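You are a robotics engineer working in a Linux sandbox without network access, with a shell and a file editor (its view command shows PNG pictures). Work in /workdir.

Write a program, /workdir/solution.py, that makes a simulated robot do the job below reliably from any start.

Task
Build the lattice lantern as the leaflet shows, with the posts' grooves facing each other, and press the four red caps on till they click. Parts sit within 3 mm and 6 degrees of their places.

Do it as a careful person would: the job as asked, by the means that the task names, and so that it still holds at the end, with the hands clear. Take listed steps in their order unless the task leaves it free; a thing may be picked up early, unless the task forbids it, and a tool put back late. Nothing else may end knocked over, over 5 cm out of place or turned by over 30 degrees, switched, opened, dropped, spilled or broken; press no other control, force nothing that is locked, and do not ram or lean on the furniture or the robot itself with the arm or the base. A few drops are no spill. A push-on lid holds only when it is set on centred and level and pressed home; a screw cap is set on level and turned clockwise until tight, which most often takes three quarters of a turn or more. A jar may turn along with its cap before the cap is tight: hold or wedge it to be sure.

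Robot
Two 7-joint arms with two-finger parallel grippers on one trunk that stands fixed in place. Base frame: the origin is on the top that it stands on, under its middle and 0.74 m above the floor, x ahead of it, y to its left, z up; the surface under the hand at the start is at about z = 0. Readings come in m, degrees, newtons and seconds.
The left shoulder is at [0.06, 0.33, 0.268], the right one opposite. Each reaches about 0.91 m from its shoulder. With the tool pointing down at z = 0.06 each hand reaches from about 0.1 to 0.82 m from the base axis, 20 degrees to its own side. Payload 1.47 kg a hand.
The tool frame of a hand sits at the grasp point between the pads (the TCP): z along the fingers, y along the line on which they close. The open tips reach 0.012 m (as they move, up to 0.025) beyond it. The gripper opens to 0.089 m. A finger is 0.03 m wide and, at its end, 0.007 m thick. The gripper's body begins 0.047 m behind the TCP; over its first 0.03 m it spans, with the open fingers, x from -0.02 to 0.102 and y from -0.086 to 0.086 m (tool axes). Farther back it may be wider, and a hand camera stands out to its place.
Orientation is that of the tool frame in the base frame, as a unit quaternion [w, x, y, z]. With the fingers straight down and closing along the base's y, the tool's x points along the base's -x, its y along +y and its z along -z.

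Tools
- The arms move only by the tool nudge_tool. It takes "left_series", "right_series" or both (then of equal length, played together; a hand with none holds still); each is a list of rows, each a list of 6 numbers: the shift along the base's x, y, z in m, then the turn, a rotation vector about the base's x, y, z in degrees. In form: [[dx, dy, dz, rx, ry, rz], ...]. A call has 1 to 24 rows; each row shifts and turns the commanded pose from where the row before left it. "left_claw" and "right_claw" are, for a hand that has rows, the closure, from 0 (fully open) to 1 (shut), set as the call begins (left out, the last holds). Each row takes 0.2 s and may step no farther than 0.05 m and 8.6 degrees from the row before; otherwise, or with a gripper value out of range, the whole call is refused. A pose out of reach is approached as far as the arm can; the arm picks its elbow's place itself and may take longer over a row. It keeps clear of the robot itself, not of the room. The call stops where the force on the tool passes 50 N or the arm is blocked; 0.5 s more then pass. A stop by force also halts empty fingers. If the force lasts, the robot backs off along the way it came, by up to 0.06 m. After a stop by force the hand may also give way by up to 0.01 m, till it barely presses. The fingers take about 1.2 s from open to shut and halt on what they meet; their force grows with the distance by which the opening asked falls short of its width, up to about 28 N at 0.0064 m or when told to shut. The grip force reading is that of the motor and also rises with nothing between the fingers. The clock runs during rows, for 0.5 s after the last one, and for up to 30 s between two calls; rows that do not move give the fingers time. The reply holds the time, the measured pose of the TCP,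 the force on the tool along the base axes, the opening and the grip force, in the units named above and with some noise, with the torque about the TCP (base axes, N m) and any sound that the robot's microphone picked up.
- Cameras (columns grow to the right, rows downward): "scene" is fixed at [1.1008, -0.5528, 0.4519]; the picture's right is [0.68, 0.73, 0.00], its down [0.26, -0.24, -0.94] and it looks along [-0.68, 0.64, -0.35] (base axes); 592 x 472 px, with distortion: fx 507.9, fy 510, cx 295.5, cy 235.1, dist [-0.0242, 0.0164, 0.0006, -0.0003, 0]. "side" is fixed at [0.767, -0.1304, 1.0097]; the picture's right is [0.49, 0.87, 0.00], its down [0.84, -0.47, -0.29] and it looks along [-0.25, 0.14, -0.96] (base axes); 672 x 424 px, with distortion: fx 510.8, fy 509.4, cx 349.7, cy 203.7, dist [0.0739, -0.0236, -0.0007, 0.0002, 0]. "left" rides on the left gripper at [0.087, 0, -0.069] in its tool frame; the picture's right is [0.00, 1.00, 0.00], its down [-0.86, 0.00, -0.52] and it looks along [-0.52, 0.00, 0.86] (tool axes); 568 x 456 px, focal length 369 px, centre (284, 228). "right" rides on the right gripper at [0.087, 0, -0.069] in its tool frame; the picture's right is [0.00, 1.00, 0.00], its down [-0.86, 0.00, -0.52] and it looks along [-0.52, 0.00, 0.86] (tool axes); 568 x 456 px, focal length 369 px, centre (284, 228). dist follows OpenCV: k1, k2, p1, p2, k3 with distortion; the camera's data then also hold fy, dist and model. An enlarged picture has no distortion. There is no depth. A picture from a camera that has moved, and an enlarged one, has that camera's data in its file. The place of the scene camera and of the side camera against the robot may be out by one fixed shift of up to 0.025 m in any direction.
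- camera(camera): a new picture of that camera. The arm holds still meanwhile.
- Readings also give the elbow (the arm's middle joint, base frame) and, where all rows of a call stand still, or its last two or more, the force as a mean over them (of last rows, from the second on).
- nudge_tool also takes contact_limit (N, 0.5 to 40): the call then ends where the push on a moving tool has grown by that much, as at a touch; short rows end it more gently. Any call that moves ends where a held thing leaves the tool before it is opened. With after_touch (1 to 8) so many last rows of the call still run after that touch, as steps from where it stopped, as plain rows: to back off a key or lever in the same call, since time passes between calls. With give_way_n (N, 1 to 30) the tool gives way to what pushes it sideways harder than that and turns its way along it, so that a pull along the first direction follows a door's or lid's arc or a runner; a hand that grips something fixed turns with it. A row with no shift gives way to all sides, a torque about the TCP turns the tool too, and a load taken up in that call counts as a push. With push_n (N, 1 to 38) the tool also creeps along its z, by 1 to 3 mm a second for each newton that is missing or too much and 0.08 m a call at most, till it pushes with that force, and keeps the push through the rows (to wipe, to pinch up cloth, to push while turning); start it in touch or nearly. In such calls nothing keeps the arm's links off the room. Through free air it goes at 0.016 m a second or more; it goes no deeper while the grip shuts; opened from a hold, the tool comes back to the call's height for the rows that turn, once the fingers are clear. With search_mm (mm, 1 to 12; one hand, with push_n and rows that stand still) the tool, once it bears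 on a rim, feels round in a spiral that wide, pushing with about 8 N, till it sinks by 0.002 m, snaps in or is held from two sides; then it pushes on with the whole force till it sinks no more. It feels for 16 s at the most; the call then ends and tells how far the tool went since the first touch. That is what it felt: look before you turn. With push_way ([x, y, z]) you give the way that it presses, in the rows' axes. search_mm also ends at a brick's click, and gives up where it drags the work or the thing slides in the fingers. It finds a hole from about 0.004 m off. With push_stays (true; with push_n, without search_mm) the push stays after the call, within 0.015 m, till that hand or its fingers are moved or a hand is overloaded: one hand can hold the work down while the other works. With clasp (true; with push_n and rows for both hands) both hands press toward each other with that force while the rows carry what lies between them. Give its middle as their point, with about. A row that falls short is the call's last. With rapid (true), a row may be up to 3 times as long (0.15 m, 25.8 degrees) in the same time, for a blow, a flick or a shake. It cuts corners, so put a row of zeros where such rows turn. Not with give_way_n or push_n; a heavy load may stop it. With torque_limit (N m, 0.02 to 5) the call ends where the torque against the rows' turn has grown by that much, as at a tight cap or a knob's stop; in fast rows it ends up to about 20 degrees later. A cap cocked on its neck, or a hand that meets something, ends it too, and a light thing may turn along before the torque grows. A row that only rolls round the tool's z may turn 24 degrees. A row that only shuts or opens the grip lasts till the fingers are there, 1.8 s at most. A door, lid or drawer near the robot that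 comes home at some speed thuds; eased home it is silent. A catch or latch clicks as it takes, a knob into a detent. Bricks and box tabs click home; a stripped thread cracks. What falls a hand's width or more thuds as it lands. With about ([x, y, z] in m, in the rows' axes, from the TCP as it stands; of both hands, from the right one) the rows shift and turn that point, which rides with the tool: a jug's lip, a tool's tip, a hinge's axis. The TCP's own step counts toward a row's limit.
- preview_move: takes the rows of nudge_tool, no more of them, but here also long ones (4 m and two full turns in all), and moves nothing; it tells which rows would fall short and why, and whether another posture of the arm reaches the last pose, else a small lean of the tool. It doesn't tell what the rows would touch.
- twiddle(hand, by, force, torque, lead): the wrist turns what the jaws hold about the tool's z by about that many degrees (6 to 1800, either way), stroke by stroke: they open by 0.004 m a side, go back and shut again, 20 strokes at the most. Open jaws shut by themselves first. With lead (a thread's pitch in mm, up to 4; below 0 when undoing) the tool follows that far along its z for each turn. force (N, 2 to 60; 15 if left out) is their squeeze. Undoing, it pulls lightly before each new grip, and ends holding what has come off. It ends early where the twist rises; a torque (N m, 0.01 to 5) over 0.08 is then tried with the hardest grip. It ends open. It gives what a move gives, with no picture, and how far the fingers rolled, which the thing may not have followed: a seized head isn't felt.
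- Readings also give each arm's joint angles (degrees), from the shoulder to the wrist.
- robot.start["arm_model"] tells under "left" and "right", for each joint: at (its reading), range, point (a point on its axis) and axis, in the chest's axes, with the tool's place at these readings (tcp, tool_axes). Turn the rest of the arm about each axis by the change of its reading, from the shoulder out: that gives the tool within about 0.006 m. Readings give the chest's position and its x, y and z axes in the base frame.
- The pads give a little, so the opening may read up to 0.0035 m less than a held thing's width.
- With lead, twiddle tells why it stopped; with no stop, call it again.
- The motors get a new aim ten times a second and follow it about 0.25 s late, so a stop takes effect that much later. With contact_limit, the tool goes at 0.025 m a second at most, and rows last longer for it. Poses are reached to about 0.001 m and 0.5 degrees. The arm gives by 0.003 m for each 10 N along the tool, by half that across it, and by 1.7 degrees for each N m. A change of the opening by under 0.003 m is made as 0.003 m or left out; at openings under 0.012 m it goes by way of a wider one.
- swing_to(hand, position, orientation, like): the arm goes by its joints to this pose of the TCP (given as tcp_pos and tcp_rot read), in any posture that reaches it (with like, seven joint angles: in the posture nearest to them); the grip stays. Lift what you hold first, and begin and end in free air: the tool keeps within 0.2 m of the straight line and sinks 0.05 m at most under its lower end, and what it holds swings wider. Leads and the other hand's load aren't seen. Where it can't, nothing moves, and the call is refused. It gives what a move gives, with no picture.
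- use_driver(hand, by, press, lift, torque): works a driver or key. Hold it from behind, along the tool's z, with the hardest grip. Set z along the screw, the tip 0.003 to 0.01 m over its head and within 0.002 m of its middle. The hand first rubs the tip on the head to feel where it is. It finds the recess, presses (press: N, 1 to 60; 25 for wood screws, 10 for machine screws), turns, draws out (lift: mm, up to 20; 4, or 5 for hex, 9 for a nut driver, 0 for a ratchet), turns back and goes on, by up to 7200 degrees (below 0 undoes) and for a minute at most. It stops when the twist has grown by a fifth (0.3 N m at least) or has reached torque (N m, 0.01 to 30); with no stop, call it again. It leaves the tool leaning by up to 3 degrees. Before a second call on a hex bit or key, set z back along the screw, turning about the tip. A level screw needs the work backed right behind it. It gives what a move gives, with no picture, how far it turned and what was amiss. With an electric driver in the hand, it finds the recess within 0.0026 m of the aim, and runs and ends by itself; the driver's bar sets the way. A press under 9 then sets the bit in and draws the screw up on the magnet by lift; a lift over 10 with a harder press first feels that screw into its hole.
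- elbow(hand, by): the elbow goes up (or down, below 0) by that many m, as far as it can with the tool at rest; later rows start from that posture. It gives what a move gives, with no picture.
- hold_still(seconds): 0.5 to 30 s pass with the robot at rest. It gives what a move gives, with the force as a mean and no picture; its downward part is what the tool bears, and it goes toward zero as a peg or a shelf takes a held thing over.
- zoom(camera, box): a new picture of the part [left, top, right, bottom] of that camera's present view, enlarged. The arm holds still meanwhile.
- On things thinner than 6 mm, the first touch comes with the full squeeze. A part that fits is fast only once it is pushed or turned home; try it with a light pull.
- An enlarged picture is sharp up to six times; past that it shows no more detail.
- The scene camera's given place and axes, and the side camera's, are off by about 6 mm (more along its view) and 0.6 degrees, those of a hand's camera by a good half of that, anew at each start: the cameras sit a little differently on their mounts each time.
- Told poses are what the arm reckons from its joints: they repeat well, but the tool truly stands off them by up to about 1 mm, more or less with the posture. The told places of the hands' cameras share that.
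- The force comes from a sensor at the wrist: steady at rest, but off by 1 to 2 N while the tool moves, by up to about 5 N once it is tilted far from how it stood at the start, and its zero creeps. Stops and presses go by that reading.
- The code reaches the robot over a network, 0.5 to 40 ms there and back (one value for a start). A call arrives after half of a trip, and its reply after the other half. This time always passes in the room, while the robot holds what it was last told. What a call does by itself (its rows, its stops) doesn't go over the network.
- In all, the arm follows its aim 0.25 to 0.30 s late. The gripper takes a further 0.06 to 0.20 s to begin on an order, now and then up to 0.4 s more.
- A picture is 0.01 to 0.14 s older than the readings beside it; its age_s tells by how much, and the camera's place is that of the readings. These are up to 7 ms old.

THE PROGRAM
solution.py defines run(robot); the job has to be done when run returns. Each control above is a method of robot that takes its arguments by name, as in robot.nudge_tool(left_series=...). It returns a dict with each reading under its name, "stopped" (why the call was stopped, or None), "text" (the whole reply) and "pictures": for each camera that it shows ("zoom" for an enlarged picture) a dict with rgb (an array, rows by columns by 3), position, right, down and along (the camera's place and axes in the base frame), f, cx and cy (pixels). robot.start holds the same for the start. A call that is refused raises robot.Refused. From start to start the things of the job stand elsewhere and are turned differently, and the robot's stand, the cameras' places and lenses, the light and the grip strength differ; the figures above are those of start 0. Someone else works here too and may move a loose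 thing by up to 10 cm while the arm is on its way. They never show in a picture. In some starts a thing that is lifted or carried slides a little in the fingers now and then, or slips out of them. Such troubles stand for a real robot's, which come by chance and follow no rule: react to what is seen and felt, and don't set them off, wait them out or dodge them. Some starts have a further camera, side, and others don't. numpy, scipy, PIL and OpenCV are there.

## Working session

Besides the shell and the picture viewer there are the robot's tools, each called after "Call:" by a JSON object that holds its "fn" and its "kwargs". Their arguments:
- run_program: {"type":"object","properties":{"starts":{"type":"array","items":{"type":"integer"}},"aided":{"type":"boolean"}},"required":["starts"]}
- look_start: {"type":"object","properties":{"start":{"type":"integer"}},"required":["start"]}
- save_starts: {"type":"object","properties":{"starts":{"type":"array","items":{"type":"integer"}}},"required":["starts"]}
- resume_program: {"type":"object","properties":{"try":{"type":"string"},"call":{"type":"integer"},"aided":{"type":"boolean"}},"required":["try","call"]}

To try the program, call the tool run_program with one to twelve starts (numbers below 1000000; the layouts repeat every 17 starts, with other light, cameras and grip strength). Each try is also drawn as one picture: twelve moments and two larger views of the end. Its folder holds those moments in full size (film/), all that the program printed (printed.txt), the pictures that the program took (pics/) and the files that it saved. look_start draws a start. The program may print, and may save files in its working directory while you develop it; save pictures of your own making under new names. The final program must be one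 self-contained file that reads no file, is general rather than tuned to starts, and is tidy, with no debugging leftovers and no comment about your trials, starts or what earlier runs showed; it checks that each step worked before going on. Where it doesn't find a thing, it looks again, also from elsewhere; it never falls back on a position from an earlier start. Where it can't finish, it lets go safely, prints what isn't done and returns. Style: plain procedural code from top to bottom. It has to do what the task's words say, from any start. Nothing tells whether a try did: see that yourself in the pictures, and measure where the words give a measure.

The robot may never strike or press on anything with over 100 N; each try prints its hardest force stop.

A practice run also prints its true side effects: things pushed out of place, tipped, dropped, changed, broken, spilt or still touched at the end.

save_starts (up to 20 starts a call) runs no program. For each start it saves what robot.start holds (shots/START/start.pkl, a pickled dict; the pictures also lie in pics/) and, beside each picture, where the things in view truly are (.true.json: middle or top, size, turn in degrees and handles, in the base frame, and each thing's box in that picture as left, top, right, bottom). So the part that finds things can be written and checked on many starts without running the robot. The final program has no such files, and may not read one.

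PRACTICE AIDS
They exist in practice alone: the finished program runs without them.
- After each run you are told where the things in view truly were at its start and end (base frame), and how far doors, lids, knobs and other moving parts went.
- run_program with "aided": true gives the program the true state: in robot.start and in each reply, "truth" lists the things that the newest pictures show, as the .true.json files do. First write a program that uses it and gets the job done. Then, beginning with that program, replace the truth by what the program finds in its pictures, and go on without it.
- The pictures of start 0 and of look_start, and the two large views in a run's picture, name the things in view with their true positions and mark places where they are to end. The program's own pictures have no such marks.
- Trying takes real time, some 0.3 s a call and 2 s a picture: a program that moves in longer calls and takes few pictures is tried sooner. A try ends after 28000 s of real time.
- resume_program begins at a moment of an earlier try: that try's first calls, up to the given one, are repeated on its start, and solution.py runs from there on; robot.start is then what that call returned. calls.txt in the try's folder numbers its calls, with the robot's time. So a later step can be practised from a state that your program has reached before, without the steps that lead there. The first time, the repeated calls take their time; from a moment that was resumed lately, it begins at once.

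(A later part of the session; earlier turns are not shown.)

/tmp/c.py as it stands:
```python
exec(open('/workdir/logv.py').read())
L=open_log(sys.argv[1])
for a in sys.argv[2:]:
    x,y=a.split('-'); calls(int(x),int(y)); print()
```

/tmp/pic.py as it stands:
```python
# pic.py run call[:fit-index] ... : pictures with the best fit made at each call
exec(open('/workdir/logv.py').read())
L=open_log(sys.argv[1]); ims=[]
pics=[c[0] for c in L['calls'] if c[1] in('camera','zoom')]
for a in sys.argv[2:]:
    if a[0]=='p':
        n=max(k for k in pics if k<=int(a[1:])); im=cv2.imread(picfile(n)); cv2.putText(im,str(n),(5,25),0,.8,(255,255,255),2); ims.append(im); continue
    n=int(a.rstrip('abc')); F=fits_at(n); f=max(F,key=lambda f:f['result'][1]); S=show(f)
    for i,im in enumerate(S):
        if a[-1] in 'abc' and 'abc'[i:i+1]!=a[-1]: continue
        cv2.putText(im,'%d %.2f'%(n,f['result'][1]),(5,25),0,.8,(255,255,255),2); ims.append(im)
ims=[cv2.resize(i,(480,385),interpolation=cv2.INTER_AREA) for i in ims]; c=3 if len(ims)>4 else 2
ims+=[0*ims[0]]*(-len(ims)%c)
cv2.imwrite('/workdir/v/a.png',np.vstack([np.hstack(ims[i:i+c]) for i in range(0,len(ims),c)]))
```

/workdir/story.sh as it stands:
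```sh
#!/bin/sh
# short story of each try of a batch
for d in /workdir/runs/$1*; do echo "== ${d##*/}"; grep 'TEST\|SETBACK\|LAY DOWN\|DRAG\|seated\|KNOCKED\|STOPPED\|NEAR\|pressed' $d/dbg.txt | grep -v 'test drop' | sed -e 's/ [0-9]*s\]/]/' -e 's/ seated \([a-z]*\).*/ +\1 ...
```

```bash
cd /workdir && python /tmp/c.py 028_start109 668-735 | cut -c1-220; ls runs/028_start109; ls runs/028_start109/pics | sed -n '1,5p'; ls runs/028_start109/pics | wc -l
```

```text
668 nudge r 3 rows sum [0.5, 49.8, -0.3, -0.1, 0.1, -0.1] -> [286.0, 75.1, 106.1] F[-0.4, -0.2, 0.5] M[0.03, -0.07, -0.01] w88.8 
669 nudge r 1 rows sum [0.0, 0.0, 0.0, 0.0, 0.0, 0.0] -> [285.9, 74.7, 105.9] F[-0.3, -0.2, 0.6] M[0.04, -0.04, -0.02] w88.8 
670 zoom r  
671 nudge r 1 rows sum [0.0, 0.0, 0.0, 0.0, 0.0, 0.0] right_claw=1.0 -> [285.6, 74.5, 105.6] F[-0.3, -0.2, 0.5] M[0.03, -0.04, -0.01] w0.0 
672 swing r like [52, 13, 0, 118, 12, 60, -52] -> [310.3, 53.1, 121.7] F[-0.7, -0.4, 1.1] M[0.07, -0.13, -0.02] w0.0 q[48, 13, 4, 118, 11, 60, -51] 
673 nudge r 17 rows sum [-21.5, -2.5, -78.9, -0.0, -0.1, 0.2] contact_limit=4 -> [287.5, 51.1, 43.2] F[-0.7, -0.4, 1.0] M[0.07, -0.14, -0.03] w0.0 
674 nudge r 18 rows sum [-2.3, -0.9, -13.9, 0.1, -0.1, -0.4] contact_limit=2 -> [287.0, 51.0, 37.8] F[-0.5, -0.5, 1.4] M[0.11, -0.12, -0.03] w0.0 ose now lies on the row's line, as far along as the tool got
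675 nudge r 6 rows sum [0.1, 20.0, 0.0, 0.0, 0.0, 0.0] push_n=6 push_way=[ 0  0 -1] -> [288.0, 70.5, 36.9] F[0.3, -2.1, 5.5] M[0.14, -0.13, -0.05] w0.0 
676 nudge r 2 rows sum [2.0, -0.0, 0.0, 0.0, 0.0, 0.0] push_n=6 push_way=[ 0  0 -1] -> [289.1, 71.1, 36.9] F[-0.5, -2.2, 5.8] M[0.14, -0.1, -0.02] w0.0 
677 nudge r 8 rows sum [23.1, 3.0, 86.9, 0.0, 0.0, 0.0] -> [312.6, 73.8, 121.9] F[-0.7, -0.6, 0.9] M[0.1, -0.12, -0.04] w0.0 
678 swing r like [42, -8, -13, 97, -2, 83, -20] -> [473.0, -122.4, 417.7] F[-0.5, 0.2, 0.4] M[-0.02, -0.04, -0.02] w0.0 q[37, -8, -9, 97, -2, 83, -20] 
679 swing r like [33, -33, -30, 80, -16, 105, 10] -> [360.5, -464.3, 607.2] F[0.4, 1.0, -0.7] M[-0.13, 0.01, -0.06] w0.0 q[30, -32, -29, 80, -14, 104, 9] 
680 swing l like [34, -16, -15, 104, 1, 89, -70] -> [438.3, 198.6, 408.4] F[0.0, 0.1, -0.5] M[-0.03, -0.02, -0.03] w88.8 q[34, -16, -14, 104, 1, 88, -70] 
681 swing l like [38, 0, 0, 128, 16, 73, -149] -> [305.2, 63.5, 160.4] F[0.0, 0.5, -0.5] M[-0.08, 0.01, 0.0] w88.8 q[42, 0, -4, 128, 16, 73, -149] 
682 swing l like [39, 6, 0, 132, 17, 63, -152] -> [304.9, 64.7, 100.0] F[-0.1, 0.7, -0.3] M[-0.1, 0.0, 0.01] w88.8 q[42, 6, -3, 132, 17, 64, -152] 
683 nudge l 2 rows sum [-0.1, 25.0, 0.1, 0.0, 0.0, 0.0] -> [305.4, 89.4, 101.3] F[-0.6, 0.4, -0.2] M[-0.07, -0.06, -0.02] w88.8 
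684 nudge l 1 rows sum [0.0, 0.0, 0.0, 0.0, 0.0, 0.0] -> [305.3, 89.2, 100.9] F[-0.4, 0.5, -0.4] M[-0.1, -0.03, 0.01] w88.8 
685 zoom l  
686 nudge l 2 rows sum [-0.4, -36.5, -1.0, 0.1, 0.3, 0.1] -> [304.6, 52.6, 99.8] F[-0.3, 0.7, -0.5] M[-0.11, -0.02, 0.01] w88.8 
687 nudge l 1 rows sum [0.0, 0.0, 0.0, 0.0, 0.0, 0.0] -> [305.1, 52.9, 99.6] F[-0.3, 0.3, -0.4] M[-0.06, -0.01, -0.01] w88.8 
688 zoom l  
689 nudge l 1 rows sum [0.0, 0.0, 0.0, 0.0, 0.0, 0.0] left_claw=1.0 -> [305.0, 52.8, 99.5] F[-0.5, 0.5, -0.3] M[-0.09, -0.05, 0.0] w0.0 
690 swing l like [41, 1, -2, 127, 17, 73, -149] -> [305.1, 52.5, 159.6] F[-0.3, 0.5, -0.2] M[-0.09, -0.02, -0.01] w0.0 q[41, 1, -2, 127, 17, 73, -149] 
691 swing l like [39, 2, -1, 125, 17, 74, -81] -> [312.6, 53.3, 162.1] F[-0.9, 0.7, -0.5] M[-0.13, -0.07, 0.02] w0.0 q[40, 2, -2, 125, 17, 74, -81] 
692 swing l like [37, 3, -1, 124, 18, 76, -13] -> [320.1, 55.5, 164.4] F[-0.6, 0.8, -0.5] M[-0.12, -0.05, 0.04] w0.0 q[39, 3, -3, 124, 18, 76, -13] 
693 swing l like [36, 5, -2, 122, 19, 77, 55] -> [328.8, 57.4, 166.6] F[-0.4, 0.4, -0.3] M[-0.06, -0.04, 0.0] w0.0 q[39, 5, -5, 122, 19, 77, 54] 
694 swing l like [33, 6, 0, 120, 19, 78, 122] -> [336.4, 59.5, 168.6] F[-0.5, 0.6, -0.4] M[-0.09, -0.04, 0.01] w0.0 q[40, 6, -7, 120, 20, 78, 122] 
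695 swing l like [34, 11, 0, 124, 21, 69, 120] -> [336.0, 59.8, 108.7] F[-1.0, 0.7, -0.4] M[-0.12, -0.1, 0.03] w0.0 q[34, 11, 0, 124, 21, 70, 119] 
696 nudge l 17 rows sum [-41.0, -5.6, -70.5, -0.0, -0.1, -0.0] contact_limit=4 -> [295.2, 54.0, 39.5] F[-0.5, 0.6, -0.3] M[-0.1, -0.05, 0.02] w0.0 
697 nudge l 20 rows sum [-7.1, -0.7, -13.4, -0.0, 0.0, -0.0] contact_limit=2 -> [293.1, 54.5, 34.9] F[-0.4, 0.3, 0.6] M[-0.1, -0.02, 0.03] w0.0 ose now lies on the row's line, as far along as the tool got
698 nudge l 11 rows sum [0.2, 40.0, 0.0, 0.0, 0.0, 0.0] push_n=6 push_way=[ 0  0 -1] -> [292.3, 94.5, 28.4] F[-0.5, 0.6, -0.1] M[-0.09, -0.08, 0.02] w0.0 
699 nudge l 8 rows sum [44.6, 5.7, 78.0, 0.0, 0.0, 0.0] -> [337.6, 99.9, 107.6] F[-0.7, 0.9, -0.7] M[-0.14, -0.05, 0.04] w0.0 
700 nudge l 1 rows sum [0.0, 0.0, 0.0, 0.0, 0.0, 0.0] left_claw=0.0 -> [337.2, 99.9, 106.8] F[-0.6, 0.9, -0.7] M[-0.14, -0.03, 0.04] w88.8 
701 swing l like [31, 2, -2, 125, 18, 78, 119] -> [337.7, 99.9, 167.5] F[-0.7, 0.6, -0.4] M[-0.09, -0.05, 0.01] w88.8 q[31, 2, -2, 125, 18, 78, 119] 
702 swing l like [32, 1, -2, 126, 17, 77, 51] -> [329.2, 96.7, 166.0] F[-0.2, 0.5, -0.5] M[-0.1, 0.0, 0.0] w88.8 q[30, 1, 0, 126, 17, 77, 51] 
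703 swing l like [33, 0, -1, 128, 16, 76, -16] -> [320.0, 93.1, 164.0] F[-0.5, 0.6, -0.4] M[-0.1, -0.04, 0.0] w88.8 q[30, 0, 2, 128, 16, 76, -16] 
704 swing l like [33, -2, 1, 130, 16, 74, -84] -> [311.6, 89.9, 162.5] F[-0.2, 0.6, -0.2] M[-0.08, -0.02, 0.0] w88.8 q[31, -2, 3, 130, 16, 74, -84] 
705 swing l like [36, -3, 0, 131, 15, 73, -151] -> [302.7, 86.6, 160.8] F[-0.7, 0.3, -0.3] M[-0.07, -0.09, -0.01] w88.8 q[32, -3, 4, 131, 15, 73, -151] 
706 swing l like [36, 3, 0, 135, 16, 63, -154] -> [302.6, 86.3, 100.8] F[-0.7, 0.6, 0.0] M[-0.1, -0.1, 0.01] w88.8 q[32, 3, 4, 135, 16, 63, -153] 
707 nudge l 2 rows sum [-0.1, 25.0, 0.0, 0.0, 0.0, 0.0] -> [302.4, 112.3, 100.8] F[-0.3, 0.7, -0.3] M[-0.11, -0.02, 0.02] w88.8 
708 nudge l 1 rows sum [0.0, 0.0, 0.0, 0.0, 0.0, 0.0] -> [302.4, 111.8, 100.9] F[-0.5, 0.6, -0.3] M[-0.09, -0.04, 0.01] w88.8 
709 zoom l  
710 nudge l 3 rows sum [0.3, -50.5, -0.1, 0.0, 0.0, 0.0] -> [303.4, 61.1, 101.0] F[-0.5, 0.6, -0.3] M[-0.09, -0.04, 0.01] w88.8 
711 nudge l 1 rows sum [0.0, 0.0, 0.0, 0.0, 0.0, 0.0] -> [303.4, 61.1, 100.8] F[-0.5, 0.6, -0.5] M[-0.09, -0.03, 0.01] w88.8 
712 zoom l  
713 swing l like [33, 0, 6, 128, 16, 73, -149] -> [303.0, 61.2, 161.4] F[-0.2, 0.4, -0.5] M[-0.09, -0.01, -0.02] w88.8 q[33, -1, 6, 128, 16, 73, -149] 
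714 swing l like [33, -17, -12, 104, 0, 89, -69] -> [433.6, 194.1, 412.9] F[-0.1, 0.2, -0.3] M[-0.06, -0.01, -0.02] w88.8 q[33, -17, -12, 104, 0, 89, -69] 
715 swing l like [33, -33, -30, 80, -16, 105, 10] -> [361.6, 463.7, 607.4] F[0.0, -0.2, -0.6] M[0.01, -0.03, -0.01] w88.8 q[30, -32, -29, 80, -14, 104, 9] 
716 swing r like [53, 10, 0, 112, 12, 69, 131] -> [305.2, 66.5, 181.1] F[-0.6, -0.4, 1.2] M[0.07, -0.12, -0.02] w0.0 q[51, 10, 3, 112, 11, 69, 132] 
717 swing r like [54, 14, 0, 116, 13, 60, 130] -> [305.8, 66.9, 121.5] F[-0.7, -0.8, 1.1] M[0.13, -0.14, -0.04] w0.0 q[50, 15, 3, 116, 12, 61, 130] 
718 nudge r 17 rows sum [-22.0, -2.2, -79.3, 0.1, -0.1, -0.1] contact_limit=4 -> [282.7, 65.7, 41.8] F[-0.4, -0.8, 1.1] M[0.14, -0.08, -0.04] w0.0 
719 nudge r 17 rows sum [-2.5, -1.4, -13.2, 0.1, 0.0, -0.1] contact_limit=2 -> [282.8, 64.5, 37.7] F[-0.2, -0.4, 1.6] M[0.06, -0.06, -0.03] w0.0 ose now lies on the row's line, as far along as the tool got
720 nudge r 24 rows sum [0.4, 92.0, 0.0, 0.0, 0.0, 0.0] push_n=6 push_way=[ 0  0 -1] -> [282.0, 157.1, 32.5] F[-0.6, -0.5, 1.2] M[0.08, -0.13, -0.03] w0.0 
721 nudge r 12 rows sum [0.2, 48.0, 0.0, 0.0, 0.0, 0.0] push_n=6 push_way=[ 0  0 -1] -> [284.1, 204.6, 25.8] F[-0.3, -3.7, 6.5] M[-0.05, -0.13, -0.03] w0.0 
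722 nudge r 2 rows sum [2.0, -0.0, 0.0, 0.0, 0.0, 0.0] push_n=6 push_way=[ 0  0 -1] -> [284.3, 204.9, 25.8] F[-1.5, -2.7, 5.0] M[0.0, -0.09, -0.05] w0.0 
723 nudge r 8 rows sum [22.9, 2.4, 87.0, 0.0, 0.0, 0.0] -> [307.8, 207.1, 111.3] F[-0.6, -0.5, 1.0] M[0.08, -0.13, -0.03] w0.0 
724 swing r like [46, 2, -14, 82, -2, 87, 75] -> [496.4, -65.7, 443.3] F[-0.1, 0.1, -0.4] M[-0.01, -0.02, -0.03] w0.0 q[42, 2, -10, 82, -2, 87, 74] 
725 swing r like [33, -33, -30, 80, -16, 105, 10] -> [362.2, -462.7, 607.6] F[0.3, 0.8, -0.5] M[-0.1, 0.02, -0.05] w0.0 q[32, -33, -30, 80, -15, 105, 10] 
726 swing l like [56, -23, -45, 113, -8, 84, -73] -> [452.5, 290.8, 343.9] F[-0.1, 0.2, -0.7] M[-0.06, 0.0, -0.01] w88.8 q[55, -22, -44, 113, -7, 84, -74] 
727 swing l like [82, -13, -60, 146, -1, 63, -154] -> [300.4, 198.6, 99.5] F[-0.3, 0.7, -0.6] M[-0.11, 0.01, 0.01] w88.8 q[80, -12, -58, 146, 0, 63, -155] 
728 nudge l 2 rows sum [-0.0, 25.0, 0.1, 0.0, 0.0, 0.0] -> [300.2, 223.3, 99.5] F[-0.6, 0.6, -0.5] M[-0.1, -0.04, 0.0] w88.8 
729 nudge l 1 rows sum [0.0, 0.0, 0.0, 0.0, 0.0, 0.0] -> [300.8, 222.7, 99.6] F[-0.5, 0.6, -0.4] M[-0.1, -0.03, 0.01] w88.8 
730 zoom l  
731 nudge l 3 rows sum [-0.4, -49.1, -0.2, 0.0, 0.0, 0.0] -> [301.0, 173.8, 99.4] F[-0.6, 0.9, -0.6] M[-0.14, -0.04, 0.03] w88.8 
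732 nudge l 1 rows sum [0.0, 0.0, 0.0, 0.0, 0.0, 0.0] -> [301.0, 174.1, 99.4] F[-0.4, 0.8, -0.6] M[-0.13, -0.03, 0.02] w88.8 
733 zoom l  
734 swing l like [58, -21, -43, 112, -6, 84, -73] -> [452.5, 262.2, 345.8] F[-0.3, 0.5, -0.7] M[-0.11, -0.04, -0.02] w88.8 q[56, -20, -42, 112, -5, 84, -73] 
735 swing l like [33, -33, -30, 80, -16, 105, 10] -> [362.1, 463.0, 607.5] F[0.3, 0.1, -0.4] M[-0.03, 0.01, -0.03] w88.8 q[30, -32, -29, 80, -14, 104, 9] 

calls.txt
dbg.txt
film
film.png
log.pkl
pics
printed.txt
solution.py
000_left.json
000_left.png
000_right.json
000_right.png
000_scene.json
698
```

```bash
cd /workdir && python /tmp/pic.py 028_start109 670a 670b 688a 712a 712b p733 934a 956a 956b
```

```text
(no output)
```

View /workdir/v/a.png

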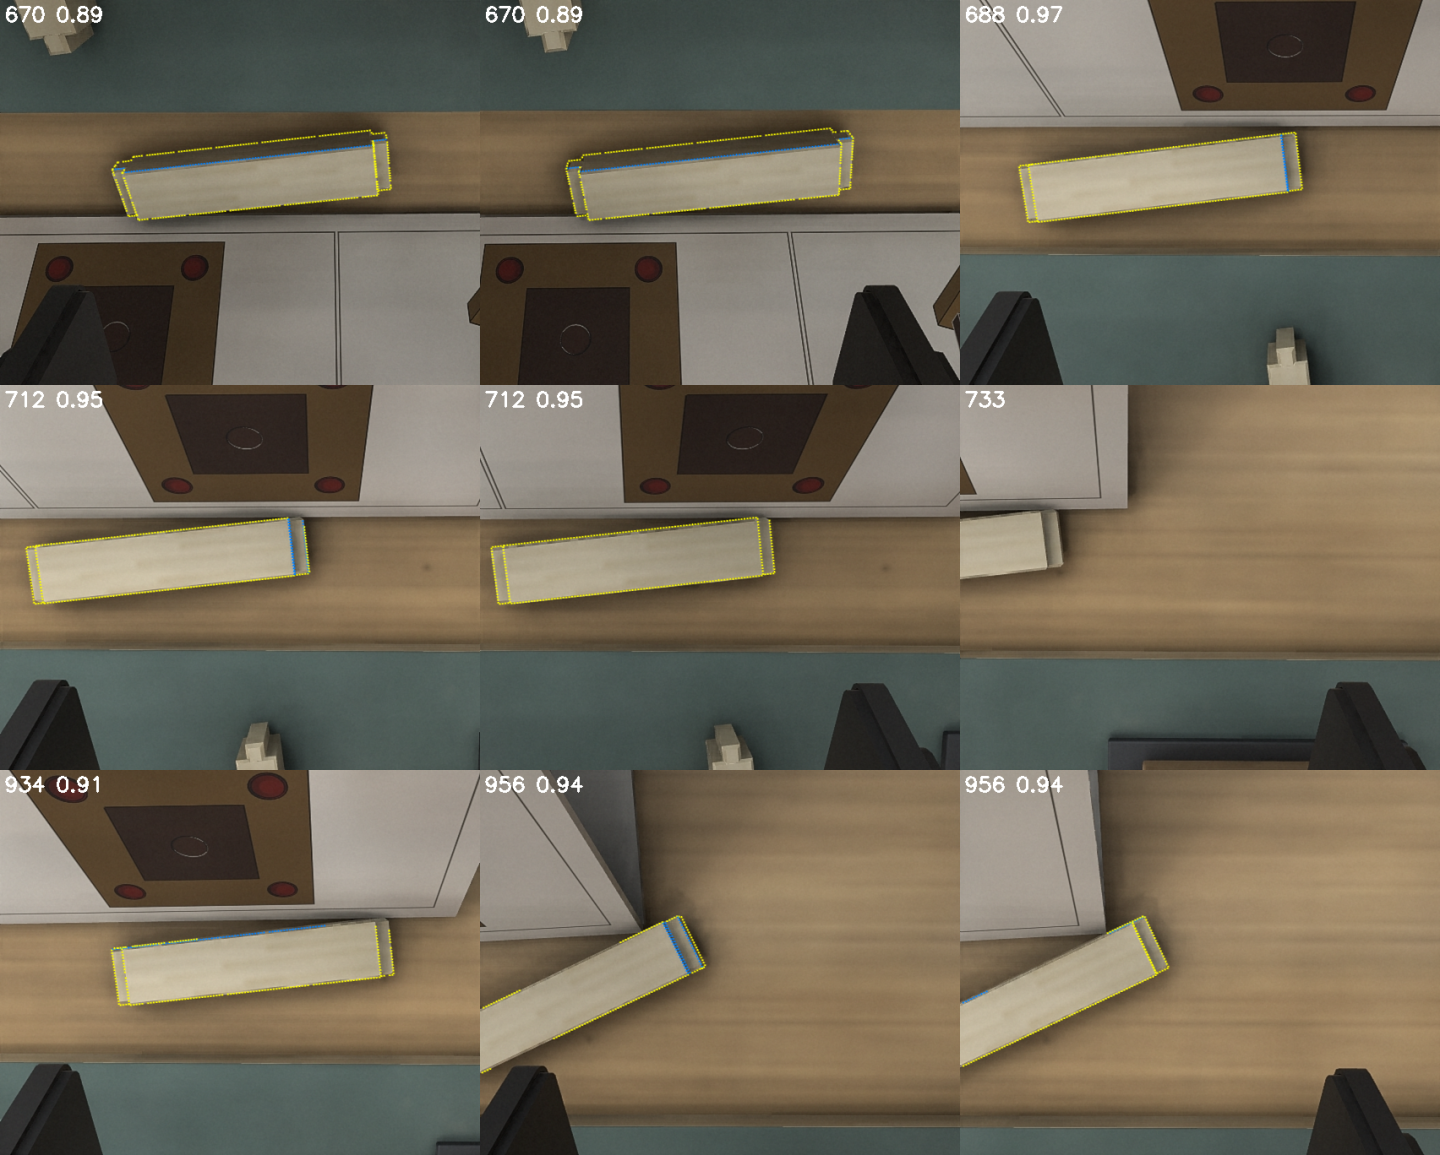

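```bash
cd /workdir && cat /tmp/t14.py; python /tmp/t14.py 2>&1 | tail -60; ./story.sh 028 60 | cut -c1-1200 | grep -A1 -E 'start(106|114)'
```

```text
import re,glob,sys
exec(open('/workdir/logv.py').read())

def P(s):
    v=[float(x) for x in re.findall(r'-?[\d.]+',s)]; return twist(np.r_[np.array(v[:3])/1e3,np.radians(v[3:])])
for f in sorted(glob.glob('/workdir/runs/02[0-9]*/dbg.txt')):
    ls=open(f).read().split('\n')
    for i,l in enumerate(ls):
        if ' DRAG ' in l:
            end=np.array([float(x) for x in re.findall(r'\[([^\]]*)\]',l)[-1].split()])
            m=next((x for x in ls[i+1:i+14] if ' measured ' in x),None)
            if not m: continue
            kind=m.split()[3]; ps=re.findall(r'\(([^)]*\|[^)]*)\)',m)
            if len(ps)<2: print(f[14:25],kind,'lost'); continue
            a,b=[carry(P(s),SHAPES[kind]['middle'])*1e3 for s in ps[:2]]
            print(f[14:25],kind,'z',round(a[2]),'plan',end[:2],'moved',(b-a+end)[:2].round())
021_start36 cap z 9 plan [  4. -20.] moved [  6. -12.]
021_start38 post z 22 plan [ 17.7 -60.1] moved [ 15. -58.]
021_start41 rail lost
021_start41 rail z 7 plan [  8. -40.] moved [ -1. -11.]
021_start41 rail z 9 plan [  2. 140.] moved [ 3. 99.]
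021_start41 rail z 8 plan [ 0. 40.] moved [-2. 24.]
021_start43 rail z 11 plan [-13.6 100.1] moved [-10.  83.]
021_start43 cap z 23 plan [34.  -0.1] moved [6. 4.]
021_start45 rail z 12 plan [-18. -40.] moved [-20.   1.]
021_start46 rail lost
021_start46 rail z 6 plan [ -26. -240.] moved [   4. -217.]
021_start46 rail z 10 plan [-26.   0.] moved [-20.  49.]
021_start46 rail z 7 plan [ -2. -40.] moved [ -1. -10.]
021_start46 cap z 11 plan [  4. -20.] moved [6. 0.]
023_start51 post z 25 plan [ 49.8 -40.2] moved [ 46. -14.]
023_start51 post z 22 plan [42.  -0.2] moved [19. -0.]
023_start58 cup z 36 plan [  1.9 -20. ] moved [-0. -2.]
023_start58 cup z 36 plan [42.  -0.2] moved [27.  1.]
023_start58 cup z 36 plan [10.2 40. ] moved [ 3. 13.]
023_start62 post z 22 plan [35.9 20.2] moved [33. 19.]
023_start66 candle z 31 plan [-14.2  39.9] moved [-0. 11.]
023_start66 candle z 31 plan [-12.1  19.9] moved [-9. 18.]
023_start66 post z 22 plan [17.7 60.1] moved [ 1. 58.]
023_start66 post z 22 plan [54.   0.2] moved [49. -6.]
024_start70 panel z 32 plan [  0. -20.] moved [ 24. -68.]
026_start70 rail z 30 plan [-46.  20.] moved [-5. -3.]
026_start70 rail z 20 plan [58.  0.] moved [58. -1.]
026_start70 rail z 18 plan [-20.  40.] moved [-1. -2.]
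026_start70 rail z 17 plan [-22.  60.] moved [-0.  1.]
026_start70 rail z 19 plan [-6. 60.] moved [-3.  1.]
026_start70 rail z 18 plan [-16.  40.] moved [ 4. -1.]
026_start70 rail z 19 plan [42.  0.] moved [27. -1.]
026_start72 panel z 35 plan [74.  0.] moved [76.  1.]
026_start72 rail z 7 plan [12.  0.] moved [ 9. -1.]
026_start72 rail z 7 plan [  2. -20.] moved [  2. -17.]
026_start72 cap z 24 plan [30.  0.] moved [8. 5.]
026_start72 cap lost
026_start72 nudge_tool lost
026_start72 cap lost
026_start81 panel z 31 plan [-39.6  39.6] moved [-2.  3.]
026_start81 panel z 30 plan [-36.8  36.8] moved [-0.  0.]
026_start81 panel z 30 plan [-35.4  35.4] moved [-7.  9.]
026_start81 panel z 26 plan [-35.4   7.1] moved [-13.  -3.]
028_start10 frame z 182 plan [-58.   0.] moved [-58.  -0.]
028_start10 rail z 7 plan [12.  -0.1] moved [12. -0.]
028_start10 rail z 7 plan [ 2.1 20. ] moved [-1.  3.]
028_start10 rail z 7 plan [ 0.2 40. ] moved [-4. 12.]
028_start10 rail z 6 plan [  2.6 140. ] moved [-43.  82.]
028_start10 rail z 7 plan [-23.6 100.1] moved [-9. 43.]
028_start11 rail z 9 plan [ -10. -300.] moved [   2. -255.]
028_start11 rail z 7 plan [-14. -60.] moved [-10. -52.]
028_start11 cap z 11 plan [6. 0.] moved [ 6. -1.]
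== 028_start106
[124] +cup [174] +candle [227] +post [279] +post [330] +post [381] +post [439] +panel [512] +panel [568] +panel [623] +panel [632] DRAG left (628 219 35|-119 118 -15) [0 0 0.] [12  -0   [703] +rail [755] +rail [813] +rail [867] +rail [920] +frame [972] +cap [983] p [1002] LAY DOWN (347 -153 22|-35 -84 -35) 0.0 [1067] +cap [1078] p [1097] LAY DOWN (347 -153 22|-35 -84 -35) 0.0 [1160] +cap [1171] p [1190] LAY DOWN (328 -134 22|100 -41 100) 0.0 [1263] +cap [1274] p [1328] +roof 
--
== 028_start114
[123] +cup [179] +candle [232] +post [285] +post [337] +post [392] +post [448] +panel [505] +panel [574] +panel [636] +panel [689] +rail [743] +rail [796] +rail [806] the rail lies otherwise than it seemed [806] DRAG left (329 143 39|-125 129 0) [   0 -300    0.] [  [829] DRAG left (332 -111 37|-125 128 0) [  0 -60   0.] [-14 [869] LAY DOWN (620 10 18|-69 -69 69) 0.0 [930] +rail [993] +frame [1000] DRAG left (686 450 42|130 105 13) [0 0 0.] [6 0 0.] 2 [1067] +cap [1077] p [1132] +cap [1141] p [1161] LAY DOWN (376 -9 22|127 0 127) 0.0 [1229] +cap [1240] p [1260] LAY DOWN (380 -0 22|100 -41 100) 0.0 [1266] the cap has slid in the fingers [1267] LAY DOWN (380 -0 22|100 -41 100) 0.0 [1329] +cap [1339] p [1394] +roof 
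```

```bash
cd /workdir && cat src/40_room.py src/50_move.py
```

```text
# ---------------------------------------------------------------- keeping clear of things

def tool(hand):
    w, x, y, z = NOW[hand + "_tcp_rot"]
    pose = shift(*NOW[hand + "_tcp_pos"])
    pose[:3, :3] = Rotation.from_quat([x, y, z, w]).as_matrix()
    return pose


def joints_now(hand):
    return NOW[hand + "_joint angles"] * ARMS[hand]["sign"]


def other(hand):
    return HANDS[hand == "left"]


def standing(*but):
    """Kind and pose of each known thing that is not in a hand, but for the parts named."""
    left_out = [*but, *(ARMS[hand]["held"] for hand in HANDS)]
    return [(part["kind"], part["pose"]) for part in PARTS if all(part is not p for p in left_out)]


def arm_balls(hand, joints):
    """For each row of joint angles, the middles of balls that cover the arm from the shoulder to the wrist."""
    links = chain(ARMS[hand], joints)[:, ARM_BALLS[:, 0].astype(int)]
    return np.einsum("nkab,kb->nka", links[..., :3, :3], ARMS[hand]["balls"]) + links[..., :3, 3]


def map_room(hand, *but, parked=False):
    """Gathers points on all that this hand and its arm must keep clear of, with the other arm as it is or parked."""
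    idle = other(hand)
    joints = ARMS[idle]["rest"] if parked else joints_now(idle)
    column = [np.r_[place, z] for place in ((0.02, 0), ARMS[idle]["point"][0, :2]) for z in np.arange(0, 0.3, 0.05)]
    mast = [[0.02, 0, z] for z in np.arange(0.3, 0.9, 0.05)]
    balls = np.r_[arm_balls(idle, joints)[0], column, mast]
    ball = BALL * unit([way for way in np.array(list(np.ndindex(3, 3, 3))) - 1 if way.any()])
    gripper = carry(chain(ARMS[idle], joints)[0, 7], box_corners(hand_boxes(FULL_OPENING)))
    ROOM["cloud"] = np.concatenate([carry(pose, SHAPES[kind]["skin"]) for kind, pose in standing(*but)]
                                   + [(balls[:, None] + ball).reshape(-1, 3), gripper.reshape(-1, 3)])
    ROOM["tree"] = KDTree(ROOM["cloud"])


def arm_room(hand, joints):
    """For each row of joint angles, how far the arm stays from things, the table, the walls and its own hand."""
    balls = arm_balls(hand, joints)
    room = ROOM["tree"].query(balls, distance_upper_bound=BALL + 0.04)[0] - BALL
    room = np.minimum(room, balls[..., 2] - BALL - MAT_TOP - 0.01)
    local = carry(inv(ROOM["mat"]), balls)
    room = np.minimum(room, np.minimum(WALLS[0] + local[..., 0], WALLS[1] - local[..., 1]) - BALL).min(axis=1)
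    poses = chain(ARMS[hand], joints)[:, 7]
    room = np.minimum(room, norm(poses[:, :2, 3] - ARMS[hand]["point"][0, :2], axis=1) - 0.17)
    if not any(part["kind"] == "leaflet" for part in PARTS):
        room = np.minimum(room, 0.075 - balls[:, 0, 0])
    return room


def distance_to(boxes, points):
    """How far these boxes stay from these points, up to 0.03."""
    points = points[((points > boxes[:, 0].min(axis=0) - 0.03) & (points < boxes[:, 1].max(axis=0) + 0.03)).all(axis=1)]
    beyond = np.maximum(np.maximum(boxes[:, 0, None] - points, points - boxes[:, 1, None]), 0)
    return np.sqrt(np.einsum("ijk,ijk->ij", beyond, beyond).min(initial=0.03 ** 2))


def box_room(pose, boxes):
    """How far these boxes stay from things."""
    return distance_to(boxes, (ROOM["cloud"] - pose[:3, 3]) @ pose[:3, :3])


def floor_room(pose, boxes):
    """How far these boxes stay above the table, the mat and whatever may lie on them unseen."""
    corners = carry(pose, box_corners(boxes))
    return (corners[..., 2] - np.maximum(ground(corners, 0.002), ROOM["unknown up to"])).min()


def part_boxes(kind):
    return np.array([[body.min(axis=(0, 1)), body.max(axis=(0, 1))] for body in SHAPES[kind]["bodies"]])


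def hand_room(hand, pose):
    """How far the hand as it is now, and what it holds, would stay from things at this pose."""
    arm, things = ARMS[hand], [(pose, hand_boxes(NOW[hand + "_width"]))]
    if arm["held"]:
        things += [(shift(z=-sag) @ pose @ arm["hold"], part_boxes(arm["held"]["kind"])) for sag in (0, SAG)]
    rooms = [min(box_room(*thing), floor_room(*thing)) for thing in things]
    return min(*rooms[:2], max(rooms[-1], 0) + 0.008)


def postures(hand, *poses):
    """Finds postures with the arm clear for each of the first poses, and from there for the further ones beside it.

    Returns how awkward each of them is (inf: none was found), and the joint angles for each list of poses.
    """
    arm, poses = ARMS[hand], np.reshape(poses, (len(poses), -1, 4, 4))
    best, cost = np.zeros(poses.shape[:2] + (7,)), np.full(poses.shape[1], np.inf)
    near = (norm(poses[..., :3, 3] - 0.25 * poses[..., :3, 2] - arm["point"][0], axis=2) < 0.76).all(axis=0)
    for roll, wrist_side in ((0, 1), (30, 1), (0, -1), (-30, 1), (60, 1), (30, -1), (-30, -1)):
        found, awkward = best.copy(), np.where(near & (cost > 0.5), abs(roll) / 200 + 0.3 * (wrist_side < 0), np.inf)
        for number, goals in enumerate(poses):
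            live = np.flatnonzero(awkward < cost)
            if len(live):
                start = found[0, live] if number else first_guess(hand, goals[live], roll * arm["side"], wrist_side)
                joints, spare = solve_arm(hand, goals[live], start)
                room = np.where((spare > 0) & (np.abs(joints - start).max(axis=1) < 55), arm_room(hand, joints), 0)
                tight = np.maximum(1 - spare / 20, 0) + np.maximum(1 - room / 0.03, 0) + (joints[:, 4] / 240) ** 2
                found[number, live] = joints
                awkward[live] += np.where(room > 0.01, 0.7 * tight, np.inf)
        better = awkward < cost
        best[:, better], cost[better] = found[:, better], awkward[better]
    return cost, best


def way_clear(hand, start, end):
    """Whether the arm can swing by its joints from one posture to another."""
    count = int(np.abs(end - start).max() / 3) + 3
    joints = np.linspace(start, end, count)
    poses = chain(ARMS[hand], joints)[:, 7]
    arm = arm_room(hand, joints)
    if arm.min() < min(0.008, arm[0] - 0.003, arm[-1] - 0.003):
        return False
    need = min(0.02, 0.8 * hand_room(hand, poses[0]), 0.8 * hand_room(hand, poses[-1]))
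    return need > 0.003 and all(hand_room(hand, poses[i]) > need
                                for i in sorted(range(1, count - 1), key=lambda i: abs(i - count / 2)))


def lifted(hand, joints):
    """The same posture with the hand higher: raised straight, or swung up by the shoulder and the elbow."""
    raised, spare = solve_arm(hand, [shift(z=z) @ chain(ARMS[hand], joints)[0, 7] for z in (0.06, 0.12)], joints)
    shoulder = np.minimum([12, 28, 45], max(joints[1] + 40, 0))
    return [*raised[spare > 0], *(joints - [0, up, 0, all_up - up, 0, 0, 0] for all_up, up in zip((12, 28, 45), shoulder))]


def route(hand, start, end):
    """The postures to swing through to the end one, or None. Ways grow from both ends until two of them meet."""
    arm, rng = ARMS[hand], np.random.default_rng(0)
    if way_clear(hand, start, end):
        return [end]
    ways, plain = ([[start]], [[end]]), [lifted(hand, joints) + [arm["rest"]] for joints in (start, end)]
    for side in (0, 1) * 100:
        way = ways[side][0 if plain[side] else rng.integers(len(ways[side]))]
        stop = plain[side].pop(0) if plain[side] else way[-1] + rng.normal(size=7) * [15, 12, 0, 12, 10, 15, 15]
        pose = chain(arm, stop)[0, 7]
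        if (solve_arm(hand, pose, stop)[1][0] > -5 and hand_room(hand, pose) > 0.012 and arm_room(hand, stop)[0] > 0.01
                and way_clear(hand, way[-1], stop)):
            ways[side].append(way + [stop])
            for meeting in ways[1 - side][:8]:
                if way_clear(hand, stop, meeting[-1]):
                    first, second = (way + [stop], meeting)[::1 - 2 * side]
                    return first[1:] + second[::-1]
    return None


# ---------------------------------------------------------------- moving

class Setback(Exception):
    """A step did not work; the part is tried again."""


class Lost(Setback):
    """A thing is not where it should be; the work area is surveyed again."""


@contextmanager
def shunning(hand, pose):
    """After a setback on the way to this tool pose, later plans prefer other poses."""
    try:
        yield
    except Setback:
        ARMS[hand]["shunned"].append(pose)
        raise


def call(name, **arguments):
    try:
        reply = getattr(NOW["robot"], name)(**arguments)
    except NOW["robot"].Refused as refusal:
        raise Setback(f"a move was refused: {refusal}") from None
    NOW.update(reply, clicks=NOW["clicks"] + any(word in str(reply.get("heard")) for word in ("click", "snap")))
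    return reply


def nudge(hand, rows, **options):
    """Plays rows of shifts and turns. Returns whether they were stopped."""
    for first in range(0, len(rows), 24):
        if call("nudge_tool", **{hand + "_series": np.array(rows[first:first + 24], float).tolist()}, **options)["stopped"]:
            return True
    return False


def step_to(hand, pose):
    """The shift and the turn (degrees) from the tool's measured pose to this one, in the base's axes."""
    now = tool(hand)
    return np.r_[pose[:3, 3] - now[:3, 3], Rotation.from_matrix(pose[:3, :3] @ now[:3, :3].T).as_rotvec(degrees=True)]


def slide(hand, pose, speed=0.1, **options):
    """Moves straight to a pose. Returns whether something stopped it."""
    step = step_to(hand, pose)
    count = int(max(norm(step[:3]) / (0.2 * speed), norm(step[3:]) / 5)) + 1
    return nudge(hand, [step / count] * count, **options)


def glide(hand, pose, speed=0.1):
    """Moves straight to a pose through free air. With a part in the hand, it minds the slightest touch."""
    if slide(hand, pose, speed, **(dict(contact_limit=6) if ARMS[hand]["held"] else {})):
        raise Setback("the arm was stopped on its way")


def swing(hand, joints, pose, halvings=3):
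    """Swings by the joints to this posture and tool pose; in two halves where the way is long, bowed or refused."""
    stops = np.linspace(joints_now(hand), joints, 11)
    poses = chain(ARMS[hand], stops)[:, 7]
    path, reply = poses[:, :3, 3], None
    if not halvings or (np.abs(joints - stops[0]).max() < 130 and path[:, 2].min() > path[[0, -1], 2].min() - 0.03
                        and norm(path - np.linspace(path[0], path[-1], 11), axis=1).max() < 0.15):
        x, y, z, w = Rotation.from_matrix(pose[:3, :3]).as_quat().tolist()
        try:
            reply = call("swing_to", hand=hand, position=pose[:3, 3].tolist(), orientation=[w, x, y, z],
                         like=(joints * ARMS[hand]["sign"]).tolist())
        except Setback:
            if not halvings:
                raise
    if reply is None:
        swing(hand, stops[5], poses[5], halvings - 1)
        swing(hand, joints, pose, halvings - 1)
    elif reply["stopped"]:
        raise Setback("the arm was stopped on its way")


def can_slide(hand, pose, room=0.006):
    """Whether the tool can stand at this nearby pose, with the arm bent much as it is now."""
    joints, spare = solve_arm(hand, pose, joints_now(hand))
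    return (spare[0] > -4 and np.abs(joints - joints_now(hand)).max() < 60 and arm_room(hand, joints)[0] > 0.005
            and hand_room(hand, pose) > room)


def back_off(hand):
    """Moves a hand that stands very close to something to where it has more room."""
    now = tool(hand)
    room = hand_room(hand, now)
    if room < 0.005:
        for reach, way in product((0.02, 0.04, 0.07, 0.11), [(0, 0, 1), -now[:3, 2], *STAR]):
            poses = [shift(*np.multiply(way, part)) @ now for part in np.linspace(0, reach, 7)[1:]]
            if can_slide(hand, poses[-1], 0.008) and all(hand_room(hand, pose) >= 0.9 * room for pose in poses):
                return glide(hand, poses[-1], 0.04)


def travel(hand, pose, joints=None):
    """Brings the tool to a pose through free air: straight if it is near, else by a swing."""
    distance, angle = gap(tool(hand), pose)
    if distance < 0.13 and angle < 12 and (joints is None or np.abs(joints - joints_now(hand)).max() < 35):
        ends = min(hand_room(hand, tool(hand)), hand_room(hand, pose), 0.01)
        if all(hand_room(hand, tool(hand) @ twist(untwist(inv(tool(hand)) @ pose) * k / 6)) > 0.7 * ends for k in range(1, 6)):
            glide(hand, pose)
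            if gap(tool(hand), pose)[0] < 0.005:
                return
    if joints is None:
        (cost,), ((joints,),) = postures(hand, pose)
        if cost == np.inf:
            raise Setback("a pose is out of reach")
    back_off(hand)
    stops = route(hand, joints_now(hand), joints)
    if stops is None:
        raise Setback("no clear way was found")
    for stop in stops:
        swing(hand, stop, pose if stop is stops[-1] else chain(ARMS[hand], stop)[0, 7])


def open_to(hand, width):
    if abs(NOW[hand + "_width"] - width) > 0.001:
        nudge(hand, [[0] * 6], **{hand + "_claw": float(np.clip(1 - width / FULL_OPENING, 0, 1))})


def park(hand):
    if np.abs(joints_now(hand) - ARMS[hand]["rest"]).max() > 5:
        map_room(hand)
        travel(hand, chain(ARMS[hand], ARMS[hand]["rest"])[0, 7], ARMS[hand]["rest"])


def take_turn(hand, *but):
    """Gets the other arm out of this one's way."""
    park(other(hand))
    map_room(hand, *but)
```

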